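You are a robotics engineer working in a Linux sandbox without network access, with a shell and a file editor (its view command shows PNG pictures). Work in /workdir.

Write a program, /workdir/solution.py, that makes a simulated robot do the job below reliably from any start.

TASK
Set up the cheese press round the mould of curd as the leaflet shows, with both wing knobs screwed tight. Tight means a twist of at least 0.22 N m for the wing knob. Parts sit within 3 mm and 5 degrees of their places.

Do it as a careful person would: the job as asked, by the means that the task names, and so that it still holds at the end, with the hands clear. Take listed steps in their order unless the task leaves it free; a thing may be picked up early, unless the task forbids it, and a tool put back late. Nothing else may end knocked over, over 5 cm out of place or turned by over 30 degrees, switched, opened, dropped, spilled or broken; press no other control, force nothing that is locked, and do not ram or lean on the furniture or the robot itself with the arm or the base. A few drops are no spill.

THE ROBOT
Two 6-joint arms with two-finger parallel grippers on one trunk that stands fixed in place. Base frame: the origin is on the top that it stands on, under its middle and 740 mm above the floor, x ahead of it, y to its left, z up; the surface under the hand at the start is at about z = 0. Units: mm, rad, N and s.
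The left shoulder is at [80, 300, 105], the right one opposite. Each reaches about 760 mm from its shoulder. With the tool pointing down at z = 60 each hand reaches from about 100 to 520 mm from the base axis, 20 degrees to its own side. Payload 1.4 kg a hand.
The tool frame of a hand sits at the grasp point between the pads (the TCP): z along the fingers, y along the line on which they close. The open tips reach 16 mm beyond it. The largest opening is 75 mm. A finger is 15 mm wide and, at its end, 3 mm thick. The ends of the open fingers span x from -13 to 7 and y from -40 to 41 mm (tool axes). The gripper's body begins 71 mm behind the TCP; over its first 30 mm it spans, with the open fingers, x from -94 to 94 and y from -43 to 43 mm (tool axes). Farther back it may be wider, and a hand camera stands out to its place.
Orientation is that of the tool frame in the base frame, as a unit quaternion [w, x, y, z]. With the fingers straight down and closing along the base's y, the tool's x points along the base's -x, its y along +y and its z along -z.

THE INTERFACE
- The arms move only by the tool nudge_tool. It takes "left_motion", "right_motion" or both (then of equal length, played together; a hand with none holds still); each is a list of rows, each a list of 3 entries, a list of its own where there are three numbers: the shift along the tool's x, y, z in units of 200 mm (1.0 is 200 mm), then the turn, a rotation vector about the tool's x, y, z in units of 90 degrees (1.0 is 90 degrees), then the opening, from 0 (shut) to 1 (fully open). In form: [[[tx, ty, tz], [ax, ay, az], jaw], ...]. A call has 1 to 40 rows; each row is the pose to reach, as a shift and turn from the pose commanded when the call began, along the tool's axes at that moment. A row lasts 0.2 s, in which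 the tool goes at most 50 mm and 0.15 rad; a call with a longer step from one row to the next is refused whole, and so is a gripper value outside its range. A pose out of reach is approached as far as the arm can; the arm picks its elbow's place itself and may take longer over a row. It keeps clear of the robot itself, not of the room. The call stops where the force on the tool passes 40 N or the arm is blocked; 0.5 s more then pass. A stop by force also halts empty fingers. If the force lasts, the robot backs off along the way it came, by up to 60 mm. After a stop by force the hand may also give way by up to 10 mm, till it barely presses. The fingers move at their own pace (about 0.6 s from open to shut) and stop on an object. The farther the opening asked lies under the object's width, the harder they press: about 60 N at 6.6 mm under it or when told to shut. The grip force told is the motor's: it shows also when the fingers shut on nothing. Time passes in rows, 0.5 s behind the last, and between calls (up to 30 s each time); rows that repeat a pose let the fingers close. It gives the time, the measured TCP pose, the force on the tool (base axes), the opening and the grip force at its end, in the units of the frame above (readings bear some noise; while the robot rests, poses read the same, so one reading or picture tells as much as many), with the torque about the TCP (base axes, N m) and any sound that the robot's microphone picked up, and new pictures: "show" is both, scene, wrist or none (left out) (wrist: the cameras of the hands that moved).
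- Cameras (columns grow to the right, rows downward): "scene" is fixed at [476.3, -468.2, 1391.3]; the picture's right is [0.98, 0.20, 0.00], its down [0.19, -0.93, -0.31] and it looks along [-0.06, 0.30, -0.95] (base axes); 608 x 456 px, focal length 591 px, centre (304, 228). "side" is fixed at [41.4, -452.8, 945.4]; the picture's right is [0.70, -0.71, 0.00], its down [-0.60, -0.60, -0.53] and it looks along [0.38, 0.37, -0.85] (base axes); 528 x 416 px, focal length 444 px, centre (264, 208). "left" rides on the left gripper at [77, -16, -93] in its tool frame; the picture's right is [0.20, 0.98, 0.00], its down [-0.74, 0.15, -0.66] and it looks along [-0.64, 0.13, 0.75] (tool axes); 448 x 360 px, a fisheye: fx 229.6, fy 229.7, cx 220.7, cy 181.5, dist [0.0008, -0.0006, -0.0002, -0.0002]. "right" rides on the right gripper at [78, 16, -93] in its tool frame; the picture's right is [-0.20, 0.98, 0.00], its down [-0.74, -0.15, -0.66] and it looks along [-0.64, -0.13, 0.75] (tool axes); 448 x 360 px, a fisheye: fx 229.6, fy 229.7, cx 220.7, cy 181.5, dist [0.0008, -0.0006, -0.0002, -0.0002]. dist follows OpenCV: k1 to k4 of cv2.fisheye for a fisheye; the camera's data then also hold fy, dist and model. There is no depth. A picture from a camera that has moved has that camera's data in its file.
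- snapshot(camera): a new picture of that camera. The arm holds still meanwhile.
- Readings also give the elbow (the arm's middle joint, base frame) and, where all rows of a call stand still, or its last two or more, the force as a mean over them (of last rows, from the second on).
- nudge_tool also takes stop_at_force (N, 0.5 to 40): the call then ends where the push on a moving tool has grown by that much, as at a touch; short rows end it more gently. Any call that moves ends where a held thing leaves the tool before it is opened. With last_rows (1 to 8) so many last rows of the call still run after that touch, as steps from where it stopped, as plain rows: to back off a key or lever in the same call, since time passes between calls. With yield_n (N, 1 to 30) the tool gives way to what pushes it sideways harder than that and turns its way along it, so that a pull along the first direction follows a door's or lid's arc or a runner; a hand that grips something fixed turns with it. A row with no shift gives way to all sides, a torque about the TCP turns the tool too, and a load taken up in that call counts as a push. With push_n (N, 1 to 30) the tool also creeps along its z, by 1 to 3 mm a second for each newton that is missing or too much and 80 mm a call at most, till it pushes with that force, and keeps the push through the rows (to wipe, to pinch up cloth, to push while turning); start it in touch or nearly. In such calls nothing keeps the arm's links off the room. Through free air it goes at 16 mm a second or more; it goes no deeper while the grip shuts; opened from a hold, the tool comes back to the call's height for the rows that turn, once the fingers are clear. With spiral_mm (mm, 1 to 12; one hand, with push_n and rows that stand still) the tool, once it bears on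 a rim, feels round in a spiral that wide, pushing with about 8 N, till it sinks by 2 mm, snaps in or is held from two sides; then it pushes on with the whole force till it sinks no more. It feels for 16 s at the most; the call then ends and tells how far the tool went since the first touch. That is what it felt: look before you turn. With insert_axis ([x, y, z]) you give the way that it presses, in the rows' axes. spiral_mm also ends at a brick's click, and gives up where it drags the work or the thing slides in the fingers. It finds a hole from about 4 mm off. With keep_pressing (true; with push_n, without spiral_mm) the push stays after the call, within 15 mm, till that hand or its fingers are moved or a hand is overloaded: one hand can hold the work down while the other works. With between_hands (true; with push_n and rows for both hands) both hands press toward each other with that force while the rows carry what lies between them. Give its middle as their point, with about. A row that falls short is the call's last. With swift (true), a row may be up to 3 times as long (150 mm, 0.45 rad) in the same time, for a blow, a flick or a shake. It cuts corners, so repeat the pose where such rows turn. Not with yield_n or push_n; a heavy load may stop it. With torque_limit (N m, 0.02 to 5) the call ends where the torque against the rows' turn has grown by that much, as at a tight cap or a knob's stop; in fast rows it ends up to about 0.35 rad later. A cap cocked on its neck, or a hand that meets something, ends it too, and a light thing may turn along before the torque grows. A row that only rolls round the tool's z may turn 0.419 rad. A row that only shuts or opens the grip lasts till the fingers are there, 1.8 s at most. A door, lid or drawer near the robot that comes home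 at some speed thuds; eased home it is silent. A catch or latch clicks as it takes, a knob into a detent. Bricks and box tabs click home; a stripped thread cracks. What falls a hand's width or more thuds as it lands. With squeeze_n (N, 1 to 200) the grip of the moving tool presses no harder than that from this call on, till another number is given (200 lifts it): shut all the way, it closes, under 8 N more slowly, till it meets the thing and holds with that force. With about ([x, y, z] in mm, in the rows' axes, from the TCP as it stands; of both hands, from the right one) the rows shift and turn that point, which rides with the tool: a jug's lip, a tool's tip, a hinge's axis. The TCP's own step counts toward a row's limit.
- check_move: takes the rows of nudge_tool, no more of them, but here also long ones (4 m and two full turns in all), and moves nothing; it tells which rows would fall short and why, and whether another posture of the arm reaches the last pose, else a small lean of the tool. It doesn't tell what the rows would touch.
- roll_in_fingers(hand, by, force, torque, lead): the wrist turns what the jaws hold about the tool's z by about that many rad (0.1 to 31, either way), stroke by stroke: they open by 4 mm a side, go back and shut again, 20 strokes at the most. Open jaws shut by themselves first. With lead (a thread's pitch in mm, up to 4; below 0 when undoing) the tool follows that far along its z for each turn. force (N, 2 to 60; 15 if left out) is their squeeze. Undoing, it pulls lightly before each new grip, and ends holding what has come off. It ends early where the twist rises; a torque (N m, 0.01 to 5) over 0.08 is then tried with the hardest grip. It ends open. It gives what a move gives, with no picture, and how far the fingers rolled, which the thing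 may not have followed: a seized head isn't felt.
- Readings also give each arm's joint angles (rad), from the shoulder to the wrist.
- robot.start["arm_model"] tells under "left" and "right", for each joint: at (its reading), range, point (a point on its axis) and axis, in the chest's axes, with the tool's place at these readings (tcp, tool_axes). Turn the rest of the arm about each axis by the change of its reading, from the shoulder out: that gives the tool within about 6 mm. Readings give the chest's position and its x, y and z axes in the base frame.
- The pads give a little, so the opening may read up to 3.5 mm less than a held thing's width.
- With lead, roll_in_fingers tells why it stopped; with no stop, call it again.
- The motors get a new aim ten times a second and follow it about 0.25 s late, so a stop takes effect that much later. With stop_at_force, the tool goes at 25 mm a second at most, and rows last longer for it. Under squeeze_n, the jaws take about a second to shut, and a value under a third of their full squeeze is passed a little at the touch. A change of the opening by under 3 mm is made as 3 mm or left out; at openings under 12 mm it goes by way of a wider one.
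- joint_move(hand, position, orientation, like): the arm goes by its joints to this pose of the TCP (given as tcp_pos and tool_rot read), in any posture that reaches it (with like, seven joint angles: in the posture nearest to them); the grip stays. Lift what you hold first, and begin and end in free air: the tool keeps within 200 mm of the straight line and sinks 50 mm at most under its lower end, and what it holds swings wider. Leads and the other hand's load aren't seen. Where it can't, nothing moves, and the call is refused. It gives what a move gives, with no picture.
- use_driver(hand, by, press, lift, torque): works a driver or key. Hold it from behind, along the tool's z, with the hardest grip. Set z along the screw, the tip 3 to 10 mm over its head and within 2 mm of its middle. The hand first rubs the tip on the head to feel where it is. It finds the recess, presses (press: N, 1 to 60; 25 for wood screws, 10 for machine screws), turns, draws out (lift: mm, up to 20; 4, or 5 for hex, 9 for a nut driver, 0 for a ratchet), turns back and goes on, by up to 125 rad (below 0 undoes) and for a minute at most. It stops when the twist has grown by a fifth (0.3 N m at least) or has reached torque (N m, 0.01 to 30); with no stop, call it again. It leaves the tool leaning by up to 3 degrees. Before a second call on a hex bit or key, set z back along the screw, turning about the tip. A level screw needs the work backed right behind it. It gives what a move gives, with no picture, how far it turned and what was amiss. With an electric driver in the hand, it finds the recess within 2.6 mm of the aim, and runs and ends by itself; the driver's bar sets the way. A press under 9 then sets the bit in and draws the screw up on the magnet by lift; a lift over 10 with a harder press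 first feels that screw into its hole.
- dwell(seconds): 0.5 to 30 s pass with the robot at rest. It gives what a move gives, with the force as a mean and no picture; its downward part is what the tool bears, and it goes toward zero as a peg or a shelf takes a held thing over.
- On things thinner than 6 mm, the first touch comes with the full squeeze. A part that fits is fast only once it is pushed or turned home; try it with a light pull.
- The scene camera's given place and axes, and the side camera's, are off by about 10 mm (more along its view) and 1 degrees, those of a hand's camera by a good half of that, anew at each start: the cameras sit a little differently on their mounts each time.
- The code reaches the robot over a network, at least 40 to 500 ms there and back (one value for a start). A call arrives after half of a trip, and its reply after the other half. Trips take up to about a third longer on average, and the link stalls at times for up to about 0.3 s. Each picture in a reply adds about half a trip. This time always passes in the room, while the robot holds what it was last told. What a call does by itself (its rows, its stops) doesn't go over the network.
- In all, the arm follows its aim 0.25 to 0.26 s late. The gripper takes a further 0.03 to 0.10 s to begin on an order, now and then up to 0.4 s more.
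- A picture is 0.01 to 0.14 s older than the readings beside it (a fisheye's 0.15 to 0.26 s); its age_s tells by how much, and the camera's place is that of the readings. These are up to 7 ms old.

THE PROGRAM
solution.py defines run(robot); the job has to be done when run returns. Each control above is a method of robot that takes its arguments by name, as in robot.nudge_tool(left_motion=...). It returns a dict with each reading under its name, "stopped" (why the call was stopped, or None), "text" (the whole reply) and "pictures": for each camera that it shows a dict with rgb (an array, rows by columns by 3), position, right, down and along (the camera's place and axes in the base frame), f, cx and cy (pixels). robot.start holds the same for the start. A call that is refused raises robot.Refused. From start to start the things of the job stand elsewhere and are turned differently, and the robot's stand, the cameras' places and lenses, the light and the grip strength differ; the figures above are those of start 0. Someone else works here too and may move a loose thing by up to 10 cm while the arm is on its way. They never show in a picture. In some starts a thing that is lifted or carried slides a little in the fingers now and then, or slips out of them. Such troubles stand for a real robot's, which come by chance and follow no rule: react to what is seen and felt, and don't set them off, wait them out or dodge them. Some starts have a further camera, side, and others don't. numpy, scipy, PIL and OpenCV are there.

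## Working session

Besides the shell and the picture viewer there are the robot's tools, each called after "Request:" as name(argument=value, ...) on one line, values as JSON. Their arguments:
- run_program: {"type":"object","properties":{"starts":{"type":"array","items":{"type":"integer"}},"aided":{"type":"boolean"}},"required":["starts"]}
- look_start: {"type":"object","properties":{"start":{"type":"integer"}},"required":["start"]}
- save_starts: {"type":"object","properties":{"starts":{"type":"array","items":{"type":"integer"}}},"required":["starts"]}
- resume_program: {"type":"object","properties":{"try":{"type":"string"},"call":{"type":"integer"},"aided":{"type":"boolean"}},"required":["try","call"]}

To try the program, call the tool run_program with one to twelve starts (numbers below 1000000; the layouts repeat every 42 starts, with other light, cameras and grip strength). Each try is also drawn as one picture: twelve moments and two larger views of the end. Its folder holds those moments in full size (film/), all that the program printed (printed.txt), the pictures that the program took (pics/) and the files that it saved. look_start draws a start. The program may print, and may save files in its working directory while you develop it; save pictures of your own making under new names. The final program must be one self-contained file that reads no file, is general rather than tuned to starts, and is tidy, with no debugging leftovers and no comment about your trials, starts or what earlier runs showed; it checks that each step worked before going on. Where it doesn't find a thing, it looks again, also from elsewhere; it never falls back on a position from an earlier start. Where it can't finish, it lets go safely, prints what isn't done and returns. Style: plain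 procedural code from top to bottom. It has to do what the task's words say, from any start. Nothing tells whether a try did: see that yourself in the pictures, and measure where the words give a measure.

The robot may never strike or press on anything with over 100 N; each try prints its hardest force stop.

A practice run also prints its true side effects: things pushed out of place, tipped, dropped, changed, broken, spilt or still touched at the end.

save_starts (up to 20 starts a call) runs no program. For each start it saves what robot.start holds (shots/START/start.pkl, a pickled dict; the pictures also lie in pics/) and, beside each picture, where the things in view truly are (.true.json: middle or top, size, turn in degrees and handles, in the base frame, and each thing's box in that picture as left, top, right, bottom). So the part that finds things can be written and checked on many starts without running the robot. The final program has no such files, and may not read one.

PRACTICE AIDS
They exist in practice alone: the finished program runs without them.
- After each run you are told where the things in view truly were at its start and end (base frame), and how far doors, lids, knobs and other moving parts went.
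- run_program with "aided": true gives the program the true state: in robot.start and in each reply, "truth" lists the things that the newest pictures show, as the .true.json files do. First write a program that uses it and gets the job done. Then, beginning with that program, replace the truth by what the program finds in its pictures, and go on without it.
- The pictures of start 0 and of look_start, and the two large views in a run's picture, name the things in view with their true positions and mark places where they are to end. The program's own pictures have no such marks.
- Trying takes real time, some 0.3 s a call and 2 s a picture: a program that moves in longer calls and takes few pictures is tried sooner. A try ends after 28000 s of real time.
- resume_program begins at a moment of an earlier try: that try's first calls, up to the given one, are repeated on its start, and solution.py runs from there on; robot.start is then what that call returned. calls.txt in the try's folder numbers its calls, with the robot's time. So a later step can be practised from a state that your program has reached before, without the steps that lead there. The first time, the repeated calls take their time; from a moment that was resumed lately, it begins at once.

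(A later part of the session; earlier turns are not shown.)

```bash
cd /workdir; sed -i "s/^KIND = {\(.*\)}$/KIND = __import__('collections').defaultdict(lambda: 'other', {\1})/" src/z_dev.py; ./py summ.py 050 | cut -c1-250; W=170 ./lg 050_start22 | grep -v 'search\|belief' | head -60
```

```text
start2 base:41 dish:42 mould:45 fol:42 block:36 W:43d1 s1:58g2d1b1 s2:36d1 M:40 w1:25 w2:25 k1:110g2 k2:37 pin:46
start5 dish:72g2 mould:33 fol:33 block:49 W:118g4d5b1 s1:32 s2:34d1 M:48g2 w1:28 w2:33 k1:44b1 k2:77g2b1 pin:54
start9 dish:37 mould:30 fol:35 block:44 W:61g2 s1:34 s2:35 M:67g2r2b1 w1:25 w2:26 k1:52g2 k2:508b9
start16 base:38 dish:39 mould:77g2e2r5b1 fol:36 block:78g2b1 W:85g3d1 s1:47g2 s2:54g2 M:61g2 w1:29r2 w2:25 k1:31 k2:39 pin:42
start22 dish:128b10
start28 base:45 dish:47b1 mould:34 fol:39 block:57g2 W:50e2r4 s1:33 s2:47g2b1 M:37 w1:26 w2:25 k1:55g2 k2:39 pin:43
start30 base:27 dish:91g3 mould:41 fol:34 block:34 W:37 s1:55g2d1 s2:27 M:38 w1:27 w2:25 k1:52g2 k2:34 pin:42
start33 
start34 base:44 dish:68g2 mould:49 fol:42 block:49g2 W:69g2d2 s1:49g2 s2:31 M:54g2 w1:29 w2:26 k1:50g2 k2:34 pin:60
start35 base:46 dish:41 mould:47 fol:36 block:60g2 W:103g3d5b1 s1:48g2 s2:29 M:38 w1:34 w2:31r3 k1:57g2 k2:53g2 pin:49
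start38 base:27 dish:39 mould:31 fol:43 block:46 W:35 s1:47g2 s2:27 M:34 w1:30 w2:28 k1:42 k2:50g2 pin:59
start40 
[1 rest [np.float64(0.44), np.float64(0.7)]
[8 survey {'base': 7, 'leaflet': 6, 'board': 10, 'dish': 6, 'mould': 2, 'follower': 4, 'block': 4, 'wooden_bar': 6, 'spring 1': 9, 'spring 2': 9, 'metal_bar': 6, 'washer 
[8 ===== set_base base checkpoint 8 cpu 16 wall 83 MB 322
[8 truth base [431, -64, 112] [0, 224] -86 0
[8 mine [437.44 -65.31 -5.3 ] -86.5 base [437.44 -65.31 -5.3 ] -86.5
[8 ===== fit dish checkpoint 8 cpu 16 wall 83 MB 322
[10 look 13 left 7 {'dish': 0.82}
[10 spout [ 0.75 0.02 87.7 0.82]
[10 plan dish right cost 2.89 tilt 42 [ 35.32 -46.7 24.14] None
[14 look 14 right 1 {'dish': 0.53}
[16 look 15 right 1 {'dish': 0.54}
[20 closed dish 2.5 [-0.81 0.35 -1.38]
[22 look 16 right 1 {'dish': 0.6}
[22 place dish cost 0.82 drop 0
[25 look 17 right 7 {'dish': 0.72}
[27 look 18 right 7 {'base': 0.44, 'dish': 0.72}
[28 lined up 1 1.3 [[0.2, -0.4, 6.1]]
[32 sunk [[0.5, -0.4, -6.4]] [-0.3, 0, -0.1]
[33 look 19 right 7 {'base': 0.45, 'dish': 0.67}
[33 spout [0.33 0.83 4.33 0.74]
[33 true up [[1.4, -0.1, 0.2], [1.5, -0.1, -0.5]] []
[35 look 20 right 7 {'base': 0.42, 'dish': 0.72}
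[35 spout [0.33 0.83 4.1 0.65]
[35 true up [[-0.1, -0.4, -0.2], [0.4, -0.4, -0.5]] []
[36 seated [ 0.58 -0.7 0.17] [0.2, 0.8, 2.5]
[40 look 21 right 9 {'dish': 0.7}
[40 placed dish seen [0.7] [ 0.48 0.52 30.72] high 0.7 lean 0.6
[42 look 22 right 9 {'dish': 0.7}
[42 spout [0.67 0.73 1.85 0.9 ]
[42 spout [0.67 0.73 1.85 0.9 ]
[44 look 23 right 9 {'dish': 0.68}
[44 spout [0.69 0.63 2.45 0.93]
[44 spout [0.69 0.63 2.45 0.93]
[46 look 24 right 9 {'dish': 0.78}
[46 spout [0.72 0.56 4.04 0.95]
[46 spout [0.72 0.56 4.04 0.95]
[46 SETBACK the dish's spout isn't seen 
[47 look 25 scene 9 {'base': 0.7}
[48 look 26 side 9 {'base': 0.65}
[50 look 27 right 8 {'dish': 0.77}
[50 placed dish seen [0.77] [ 0.9 0.33 30.65] high 0.6 lean 0.3
[52 look 28 right 9 {'dish': 0.7}
[52 spout [0.67 0.72 2.08 0.93]
[52 spout [0.67 0.72 2.08 0.93]
[54 look 29 right 9 {'dish': 0.69}
[54 spout [0.71 0.63 2.42 0.93]
[54 spout [0.71 0.63 2.42 0.93]
[56 look 30 right 9 {'dish': 0.78}
[56 spout [0.73 0.55 3.96 0.92]
[56 spout [0.73 0.55 3.96 0.92]
[56 SETBACK the dish's spout isn't seen 
[57 look 31 scene 9 {'base': 0.68}
[58 look 32 side 9 {'base': 0.65}
[60 look 33 right 8 {'dish': 0.76}
[60 placed dish seen [0.76] [ 0.86 0.32 30.73] high 0.7 lean 0.2
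[62 look 34 right 9 {'dish': 0.7}
[62 spout [0.69 0.72 1.99 0.94]
[62 spout [0.69 0.72 1.99 0.94]
[64 look 35 right 9 {'dish': 0.69}
[64 spout [0.7 0.63 2.72 0.93]
```

```bash
cd /workdir && grep -a "search\|forgot\|survey" runs/050_start9/log.txt | cut -c1-200 | head -16;  W=170 ./lg 050_start9 '= fit knob 1' | grep -v 'belief' | head -50
```

```text
[1 0s] search scene unsure ['base', 'board', 'dish', 'mould', 'follower', 'wooden_bar', 'spring 1', 'metal_bar', 'washer 1', 'knob 1', 'pin'] missing ['block', 'spring 2', 'washer 2', 'knob 2']
[2 0s] search side unsure ['follower', 'block', 'washer 2', 'knob 2', 'pin'] missing ['spring 2']
[3 0s] search left unsure ['follower', 'block', 'spring 2', 'knob 2', 'pin'] missing []
[4 0s] search right unsure ['spring 2', 'knob 2', 'pin'] missing []
[7 22s]   forgot knob 2 0.16 0.55 1.0
[7 22s] search scene unsure ['knob 2', 'pin'] missing []
[8 22s] search side unsure ['knob 2'] missing []
[10 33s] search left unsure [] missing []
[10 33s] survey {'base': 10, 'leaflet': 9, 'board': 12, 'dish': 17, 'mould': 9, 'follower': 9, 'block': 8, 'wooden_bar': 11, 'spring 1': 12, 'spring 2': 13, 'metal_bar': 11, 'washer 1': 12, 'washer 2'
[309 488s] search scene unsure ['metal_bar'] missing []
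[310 488s] search side unsure ['metal_bar'] missing []
[311 488s] search left unsure ['metal_bar'] missing []
[312 488s]   forgot metal_bar 0.76 -0.06 0.98
[312 488s] search right unsure [] missing ['metal_bar']
[314 498s] search scene unsure ['metal_bar'] missing []
[315 498s] search side unsure [] missing []
[404 ===== fit knob 1 checkpoint 404 cpu 70 wall 855 MB 321
[404 plan knob 1 right cost 6.41 tilt 90 [ 0. 11.95 18.89] [[ 0.71 -0.71 0. ]
 236.8 -116.8 9.17]]
[412 closed knob 1 47.2 [0.14 0.03 0.76]
[421 plan knob 1 right cost 2.23 tilt 80 [ -0. -12.1 17.21] None
[432 closed knob 1 47.5 [-0.54 -0.48 -0.61]
[434 place knob 1 cost 0.47 drop 0
[439 look 135 left 10 {'base': 0.6, 'knob 1': 0.29}
[443 lined up 2 2.2 [[-1.1, 0.5, 6.5]]
[447 sunk [[0.2, 2.9, 2.4]] [0.1, -0.4, 0.8]
[448 sunk [[0.1, 2.3, 2.6]] [2, 2.6, 1.8]
[452 rose 3.3 [1.9, 0.9, -5.8]
[456 placed knob 1 [ 94.98 -0.14 220.83]
[456 ===== turn knob 1 checkpoint 456 cpu 74 wall 980 MB 321
[456 truth base [433, 61, 112] [0, 224] -86 0
[456 truth knob [426, 156, 232] [220, 244] 106 0
[456 mine [417.18 160.86 218.07] -75.6 base [423.62 66.09 -2.77] 94
[456 ===== fit knob 2 checkpoint 456 cpu 74 wall 980 MB 321
[456 shove knob 2 right 15.8 inf [0. 1. 0.] [[ -0.34 -0.32 -0.88]
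 117. -239. 18.47]]
[470 look 139 scene 10 {'knob 2': 0.38}
[470 search scene unsure [] missing []
[471 look 141 side 9 {'knob 2': 0.26}
[471 forgot knob 2 0.26 0.51 1
[471 search side unsure [] missing ['knob 2']
[472 search left unsure [] missing ['knob 2']
[473 search right unsure [] missing ['knob 2']
[474 search scene unsure [] missing ['knob 2']
[475 search side unsure [] missing ['knob 2']
[478 search left unsure [] missing ['knob 2']
[480 search left unsure [] missing ['knob 2']
[483 search right unsure [] missing ['knob 2']
[486 search left unsure [] missing ['knob 2']
[489 search right unsure [] missing ['knob 2']
[493 search left unsure [] missing ['knob 2']
[496 search left unsure [] missing ['knob 2']
[499 search right unsure [] missing ['knob 2']
[502 search left unsure [] missing ['knob 2']
[505 search right unsure [] missing ['knob 2']
[508 search left unsure [] missing ['knob 2']
[510 search left unsure [] missing ['knob 2']
[513 search right unsure [] missing ['knob 2']
[516 search left unsure [] missing ['knob 2']
[519 search right unsure [] missing ['knob 2']
[519 SETBACK the knob 2 isn't found 
[520 look 181 scene 9 {'base': 0.75}
[521 look 182 side 9 {'base': 0.63}
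[522 search scene unsure [] missing ['knob 2']
[523 search side unsure [] missing ['knob 2']
[524 search left unsure [] missing ['knob 2']
```

```bash
cd /workdir; ls; wc -l src/*.py; cat half.txt; ls runs | tail -15
```

```text
D.json
__pycache__
barcol.pkl
build.py
ck.py
col.pkl
dev.py
dv.py
e1.py
exp1.py
fit1.pkl
fit1.py
fit1b.pkl
fit2.py
fit3.py
fit4.pkl
fit4.py
fit5.pkl
fit5.py
fr.py
fr2.py
half.txt
hand.npy
kin0.py
lg
mon.txt
mont.py
mv.py
o0.txt
o1.txt
old
p1.txt
p2.txt
pics
plantest.py
py
resume.txt
rp.py
runs
setd.py
shotcams.pkl
shots
show.py
solution.py
src
src_ctx10
src_ctx11
src_ctx7
src_ctx8
src_ctx9
stack.py
start0
summ.py
t1.py
t10.py
t11.py
t12.py
t13.py
t14.py
t15.py
t16.py
t17.py
t18.py
t19.py
t2.py
t20.py
t21.py
t22.py
t23.py
t24.py
t25.py
t26.py
t27.py
t28.py
t29.py
t3.py
t30.py
t31.py
t32.py
t33.py
t34.py
t35.py
t36.py
t37.py
t38.py
t39.py
t4.pkl
t4.py
t40.py
t41.py
t42.py
t43.py
t44.py
t45.py
t46.py
t47.py
t5.py
t50.py
t6.py
t7.py
t8.py
t9.py
topview.py
tr.py
truth.py
up.py
v
zoom.py
   172 src/a_math.py
   100 src/b_shapes.py
    57 src/c_models.py
   325 src/d_vision.py
   196 src/e_hand.py
   240 src/f_motion.py
   253 src/g_rest.py
   360 src/h_look.py
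   224 src/i_grasp.py
   457 src/j_steps.py
   323 src/k_knobs.py
     4 src/x_dev.py
   154 src/y_run.py
   127 src/z_dev.py
  2992 total
049_start5
049_start7
049_start9
050_start16
050_start2
050_start22
050_start28
050_start30
050_start33
050_start34
050_start35
050_start38
050_start40
050_start5
050_start9
```

```bash
cd /workdir; cat src/h_look.py
```

```text
# ---------------------------------------------------------------- looking

SEEN = 0.3


def take_view(camera):
    picture = link.robot.snapshot(camera=camera)["pictures"][camera]
    if camera + " camera" not in frames:
        left, _, right = np.linalg.svd(np.array([picture["right"], picture["down"], picture["along"]]).T)
        put(camera + " camera", pose(left @ right, picture["position"]), (12, 20, 1.2 * DEG, 1.2 * DEG))
    view = make_view(camera + " camera", picture)
    view.witness = (camera, link.reply["clock"]) if camera in SIDE else camera
    view.picture = picture  #D
    return view


def doubt(name):
    """The standard error of a thing's own place."""
    block = frames[name].block
    return np.sqrt(belief.cov[block[:3], block[:3]].max())


def shaken(name, mm):
    """Allows for a thing having shifted by about that much on what it stands on."""
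    shape = MODELS[frames[name].kind]
    upright = abs(world(name)[2, 2]) > 0.9
    loosen(name, mm, 0.1 * mm, 0.0, 0.0 if frames[name].kind in ROUND and upright else min(mm / shape.radius, 0.2))


def rest_at(name, T, mm, parent=None, height=0.3, lean=0.2 * DEG):
    """Takes a thing to stand at the pose T, give or take so many mm."""
    put(name, T, (0, height, lean, 0), parent, kind_of(name))
    shaken(name, mm)


def slid(name, mm):
    """Allows for a held thing having slid between the pads, mostly up or down, and swivelled."""
    frame = frames[name]
    swivel = min(mm * 1.2 * DEG, 8 * DEG)
    back = inv(frame.T)
    shifts = back[:3, :3] @ np.column_stack([np.diag([0.3, 0.2, 0.3]), world(frame.parent)[2, :3] * [1, 0, 1]]) * mm
    turn = np.vstack([np.cross(back[:3, 3], back[:3, :3].T).T, back[:3, :3]])
    ways = np.hstack([np.vstack([shifts, np.zeros((3, 4))]), turn * [0.4 * swivel, swivel, 0.4 * swivel]])
    if frame.kind in ROUND:
        ways[5] = 0
    belief.cov[np.ix_(frame.block, frame.block)] += ways @ ways.T


def shown(view, name):
    """Whether enough of a thing is in the view to judge it."""
    shape = MODELS[frames[name].kind]
    size = shape.radius * view.f / norm(middle_of(name) - world(view.camera)[:3, 3])
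    return size > 5 and len(outline(view, name).points) > max(12, 1.0 * min(size, 60))


def match_among(view, name, guesses):
    """Fits a thing from the likeliest of several poses, of which the first is favoured, and keeps the best fit."""
    frame, rated = frames[name], []
    for k, T in enumerate(guesses):
        frame.T = inv(world(frame.parent)) @ T
        edges = outline(view, name, 1.5)
        if len(edges.points) >= 6:
            pixels, normals, _, weights = linearise(edges)
            rated.append((map_scores(view, pixels, normals, weights) + (k == 0), k))
    frame.T = inv(world(frame.parent)) @ guesses[0]
    before, best = remember(), (0.0, remember())
    for _, k in sorted(rated, reverse=True)[:5]:
        frame.T = inv(world(frame.parent)) @ guesses[k]
        best = max(best, (match(view, [name]) + 0.04 * (k == 0), remember()), key=lambda item: item[0])
        restore(before)
    restore(best[1])


def match_together(view, names):
    """Fits a view to these things, leaving out those that don't agree with it, and returns the others."""
    before = remember()
    match(view, names)
    good = [name for name in names if agreement(outline(view, name)) >= SEEN]
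    if len(good) < len(names):
        restore(before)
        match(view, good)
    return good


def line_up(view, camera, names):
    """Fits a view to the things in it; if many don't agree, tries again, allowing for a larger error of the camera."""
    before = remember()
    good = match_together(view, names)
    if len(good) < 0.7 * len(names):
        first = remember()
        restore(before)
        if camera in SIDE:
            lose_posture(camera, 5)
        else:
            loosen(view.camera, 8, 12, 0.8 * DEG, 0.8 * DEG)
        again = match_together(view, names)
        note("  lined up anew", len(good), len(again), "of", len(names))  #D
        if len(again) > max(len(good), 1) or ("base" in again and "base" not in good):
            return again
        restore(first)
    return good


def look(camera, *wanted, guesses=None):
    """Takes a picture and corrects the filter by it. Returns how well each thing that should show agrees with it.
    `guesses` are poses that the first wanted thing may have, the likeliest first."""
    view = link.view = take_view(camera)
    unsure = wanted[0] if guesses is not None else None
    if unsure:
        guesses = inv(world(frames[unsure].parent)) @ guesses
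    eye = world(view.camera)[:3, 3]
    for name in things():
        shaken(name, 0.1)
    if camera in SIDE and arms[camera].gap > 30 and not arms[camera].held and doubt(view.camera) > 0.35:
        match(view, fingers(camera), SEEN)
    held = [arm.held for arm in arms.values() if arm.held]
    if camera in SIDE and arms[camera].held:
        match(view, [arms[camera].held], SEEN)
    around = sorted(things(), key=lambda name: norm(middle_of(name) - eye) - 2 * MODELS[frames[name].kind].radius)
    around = [name for name in around if name != "leaflet" and shown(view, name)]
    around = [name for k, name in enumerate(around) if k < 9 or name in wanted]
    around = [name for name in around if name != unsure]
    known = line_up(view, camera, [name for name in around if doubt(name) < 1.6] or around)
    for name in around:
        if name not in known or doubt(name) > 1:
            match(view, [name], SEEN + 0.05)
    if unsure:
        match_among(view, unsure, world(frames[unsure].parent) @ guesses)
        around.append(unsure)
    for hand in SIDE:
        if hand != camera and norm(world(hand)[:3, 3] - eye) < 420:
            match(view, fingers(hand) + [name for name in held if name == arms[hand].held and kind_of(name) != "knob"], SEEN)
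    found = {name: agreement(outline(view, name)) for name in around + [name for name in held if shown(view, name)]}
    trace_view(view, found, wanted)  #D
    return found


def sight(hand, name):
    """Looks at a thing where it should be; a part that isn't seen well there may be perched askew."""
    seen = look(hand, name).get(name, 0)
    if seen < 0.45 and name != "base" and not frames[name].parent:
        corners, middle = apply(world(name), MODELS[kind_of(name)].corners), middle_of(name)
        leans = [pose(rot(axis * angle * DEG), middle) @ shift(*-middle) for angle in (0, 10, 20, 30) for axis in turns(8 if angle else 1)[:, :3, 0]]
        loosen(name, 2, 1.5, 3 * DEG, 0)
        guesses = [shift(0, 0, corners[:, 2].min() - apply(lean, corners)[:, 2].min()) @ lean for lean in leans]
        seen = look(hand, name, guesses=guesses @ world(name))[name]
    if seen < SEEN:
        raise Setback(f"the {name} isn't where it was")


def see_held(hand, mm):
    """Looks how a part sits in the fingers, where it may have slid by some mm; one that isn't seen well may have swivelled far."""
    name = arms[hand].held
    slid(name, mm)
    if look(hand, name).get(name, 1) < 0.45:
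        slid(name, 3)
        swivels = [pose(ry(angle * DEG), (0, 0, 10)) @ shift(0, 0, -10) for angle in sorted(range(-42, 43, 7), key=abs)]
        look(hand, name, guesses=world(hand) @ swivels @ frames[name].T)


PARKED = {hand: pose(rz(65 * DEG * side), arm_foot(hand)) @ pose(ry(-20 * DEG) @ DOWN, (230, 0, 240)) for hand, side in SIDE.items()}


def park(hand):
    if way_length(world(hand), PARKED[hand]) > 40:
        travel(hand, PARKED[hand])


def room_beside(hand, qs, other_poses):
    """The clearance of these joint readings, with the other tool where it is and at each of the given poses."""
    other, balls = arms[OTHER[hand]], carried_balls(hand, 75)
    room, now = clearance(hand, qs, balls, limit=60), other.q
    for T in other_poses:
        other.q = joints_for(OTHER[hand], T)
        locate_hand(OTHER[hand])
        room = np.minimum(room, clearance(hand, qs, balls[:1], things(), limit=60))
    other.q = now
    locate_hand(OTHER[hand])
    return room


def viewpoints(hand, points, distance, steepness, across=None, other_poses=()):
    """Tool poses from which the hand's camera sees the points, the best first: near to the given distance and
    steepness, and if possible square to the direction `across`."""
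    random, n, target = np.random.default_rng(2), 4000, np.mean(points, 0)
    bearing = heading(target - arm_foot(hand)) + random.uniform(-1.7, 1.7, n)
    steep, far = np.clip(steepness + random.normal(size=n) * 0.3, 0.1, 1.5), distance * np.exp(random.uniform(-0.1, 0.8, n))
    ray = np.column_stack([np.cos(bearing) * np.cos(steep), np.sin(bearing) * np.cos(steep), -np.sin(steep)])
    angles = np.column_stack([bearing + np.pi / 2, np.pi / 2 + steep, random.normal(size=n) * 0.6, -random.uniform(15, 27, n) * DEG])
    R = Rotation.from_euler("ZXZ", angles[:, :3]).as_matrix() @ Rotation.from_euler("x", angles[:, 3:]).as_matrix()
    T = np.tile(np.eye(4), (n, 1, 1))
    T[:, :3, :3], T[:, :3, 3] = R, target - ray * far[:, None]
    T = T @ inv(frames[hand + " camera"].T)
    qs = joints_for(hand, T)
    cost = 2 * np.log(far / distance) + (steep - steepness) ** 2 + 0.15 * angles[:, 2] ** 2
    if across is not None:
        cost += 2.5 * (np.cos(bearing - heading(across))) ** 2
    order = np.argsort(cost)
    reachable, best = order[((joint_room(qs) > 0.12) & (T[:, 2, 3] > 70) & (np.abs(T[:, 2, 1]) < 0.85))[order]], []
    for first in range(0, len(reachable), 150):
        batch = reachable[first:first + 150]
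        best += list(batch[room_beside(hand, qs[batch], other_poses) > 32][:40])
        if len(best) > 12:
            break
    own = [hand] + fingers(hand)
    for k in best:
        cost[k] += 4 * hidden(target - ray[k] * far[k], np.array(points), own, [OTHER[hand]]).mean()
    return [T[k] for k in sorted(best, key=lambda k: cost[k])]


def go_and_see(hand, points, distance, steepness, across=None, other_poses=()):
    """Takes the hand to where its camera sees the points; tells whether there is such a place."""
    for T in viewpoints(hand, points, distance, steepness, across, other_poses)[:3]:
        try:
            travel(hand, T, 75)
            return True
        except Setback:
            continue
    return False


def go_to_see(points, distance, steepness, across=None):
    """Takes the handier hand to where its camera sees the points and returns it, or None if neither gets there."""
    for hand in sorted(SIDE, key=lambda hand: norm(np.mean(points, 0) - arm_foot(hand))):
        park(OTHER[hand])
        if go_and_see(hand, points, distance, steepness, across):
            return hand
    return None


# ---------------------------------------------------------------- searching

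PATROL = np.array([(x, y, 0.0) for x in (380, 200, 560) for y in (0, 250, -250, 480, -480)])


def find_leaflet(view):
    """Fits the leaflet by itself, as its few long edges could mislead the filter, and keeps the best fit of all views."""
    leaflet = frames["leaflet"]
    fits = [(link.leaflet_fit, world("leaflet"), leaflet.parent)]
    for _, _, T in sightings(view, "leaflet")[:6]:
        rating = try_pose(view, "leaflet", T) * colour_fit(view, "leaflet")[1]
        fits.append((rating, world("leaflet"), None if view.fisheye else view.camera))
    link.leaflet_fit, T, parent = max(fits, key=lambda fit: fit[0])
    put("leaflet", T, (0, 0, 0, 0), parent, "leaflet" if link.leaflet_fit > 0.15 else None)


def find_rest(view):
    """Seeks the bars' rest, which they mostly hide, to either side under the metal bar."""
    bar, fits = world("metal_bar"), []
    for side in (-33, 33):
        put("rest", pose(rz(heading(bar[:3, 0])), (*bar[:2, 3], 0)) @ shift(0, side, 0), (2, 0.3, 0, 1 * DEG), None, "rest")
        before = remember()
        fits.append((match(view, ["rest"]), world("rest")))
        restore(before)
    fit, T = max(fits, key=lambda item: item[0])
    note("rest", [round(f, 2) for f, _ in fits])  #D
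    if fit > 0.45:
        rest_at("rest", T, 3)
    else:
        forget("rest")


def turn_board():
    """The board looks much the same from both ends; the sides on which the pin and the washers stand tell which is which."""
    places = {name: apply(inv(world("board")), middle_of(name)) for name in things() if kind_of(name) in ("pin", "washer")}
    if sum(y if name == "pin" else -y for name, (x, y, _) in places.items() if abs(x) < 90 and abs(y) < 45) < -15:
        block, both = frames["board"].block, np.kron(np.eye(2), rz(np.pi))
        frames["board"].T = frames["board"].T @ pose(rz(np.pi))
        belief.cov[:, block] = belief.cov[:, block] @ both
        belief.cov[block, :] = both.T @ belief.cov[block, :]


def search(camera, names):
    """Checks these things against a new picture, forgets those that it belies, and seeks those that are missing."""
    seen = look(camera, *names)
    for name in set(names) & set(seen):
        colour, in_sight = colour_fit(link.view, name)
        ray, witnesses = apply(inv(world(link.view.camera)), middle_of(name)), frames[name].witnesses
        fair = in_sight > 0.7 and (camera not in SIDE or (norm(ray) < 400 and angle_between(ray, UP) < 40 * DEG))
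        if in_sight > 0.4 and seen[name] * colour > 0.9 * LIKELY.get(kind_of(name), 0.45):
            witnesses.add(link.view.witness)
        elif fair and seen[name] * colour < (0.28 if len(witnesses) < 2 else 0.12):
            note("  forgot", name, round(seen[name], 2), round(colour, 2), round(in_sight, 2))  #D
            forget(name)
    discover(link.view, [name for name in names if name not in things() and name != "leaflet"])
    if "leaflet" in names:
        find_leaflet(link.view)
    if "board" in names and "board" in things():
        turn_board()
    if "metal_bar" in names and "metal_bar" in things() and "rest" not in things() and shown(link.view, "metal_bar"):
        find_rest(link.view)
    note("search", camera, "unsure", [n for n in names if len(frames[n].witnesses) == 1], "missing", [n for n in names if n not in things()]); trace_view(link.view, {}, ())  #D


def find(names):
    """Seeks things with every camera, then from close by, till each has been seen from two places."""
    for camera in link.cameras + list(SIDE):
        search(camera, names)
    for hand in SIDE:
        park(hand)
    for camera in link.cameras:
        search(camera, names)
    visited = []
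    for _ in range(len(names) + len(PATROL) + 3):
        known = things()
        places = [middle_of(name) for name in names if name in known and len(frames[name].witnesses) < 2 and name != "leaflet"]
        places += [middle_of(part) for stand, part in (("rest", "metal_bar"), ("board", "washer 1")) if part in names and part in known and stand not in known]
        if set(names) - set(known) - {"board"}:
            places += list(PATROL)
        places = [place for place in places if all(norm(place - other) > 50 for other in visited)]
        if not places:
            break
        visited.append(places[0])
        hand = go_to_see(places[:1], 250, 1.2)
        if hand:
            search(hand, names)


def find_press():
    """Looks from above whether the press still stands where it did, and follows it if it doesn't."""
    for camera in link.cameras:
        shaken("base", 3)
        if look(camera, "base").get("base", 1) < SEEN:
            loosen("base", 40, 0, 0, 8 * DEG)
            match(link.view, [name for name in things() if "base" in chain(name)], SEEN)


def aim_spout(view, reach):
    """Turns the dish by up to so many degrees, till its spout fits a view. Tells whether the view shows that well enough."""
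    sides = SPOUT.edges[(SPOUT.edges[:, 1] < -62) & (np.abs(SPOUT.edges[:, 4]) > 0.9)]
    angles = np.arange(-reach, reach, 0.2) * DEG
    T = inv(world(view.camera)) @ world("dish") @ np.array([pose(rz(angle)) for angle in angles])
    pixels = project(view, carry(T, sides))
    normals = (project(view, carry(T, sides[:, :3] + sides[:, 3:6])) - pixels)[..., ::-1] * [1, -1]
    spots = project(view, carry(T, np.array([(x, y, 17.7) for y in (-68, -71, -74, -86) for x in (-6, -2, 2, 6)])))
    colour = cv2.remap(colour_map(view, "dish"), spots.astype(np.float32), None, cv2.INTER_LINEAR) @ np.repeat([1, 1, 1, -2.5], 4) / 12
    values = maximum_filter1d(map_values(view, pixels, normals), 5, axis=0)
    scores = np.sqrt(np.prod([np.maximum(values[:, sides[:, 0] * side > 0].mean(1), 0) for side in (-1, 1)], 0))
    best = (scores * (0.3 + colour)).argmax()
    weights = np.maximum(scores - 0.8 * scores[best], 0) * (np.abs(angles - angles[best]) < 3 * DEG) + 1e-9
    askance = abs(unit(apply(T[best], SPOUT.middle)) @ T[best, :3, 0])
    view.spout = (scores[best], askance, weights @ angles / weights.sum() / DEG, colour[best]); note("spout", np.array(view.spout))  #D
    if scores[best] < 0.47 or colour[best] < 0.25 or askance > 0.55:
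        return False
    frames["dish"].T = frames["dish"].T @ pose(rz(weights @ angles / weights.sum()))
    return True


def see_spout():
    """Looks down on the dish from close by, to learn which way its spout points."""
    for steepness in (1.4, 1.1, 1.5):
        hand = go_to_see(apply(world("dish"), turns(8)[:, :3, 0] * 70 + 20 * UP), 260 - 50 * steepness, steepness)
        if hand:
            shaken("dish", 1)
            sight(hand, "dish")
            if (frames["dish"].parent and aim_spout(link.view, 20)) or aim_spout(link.view, 180):
                return
    raise Setback("the dish's spout isn't seen")
```

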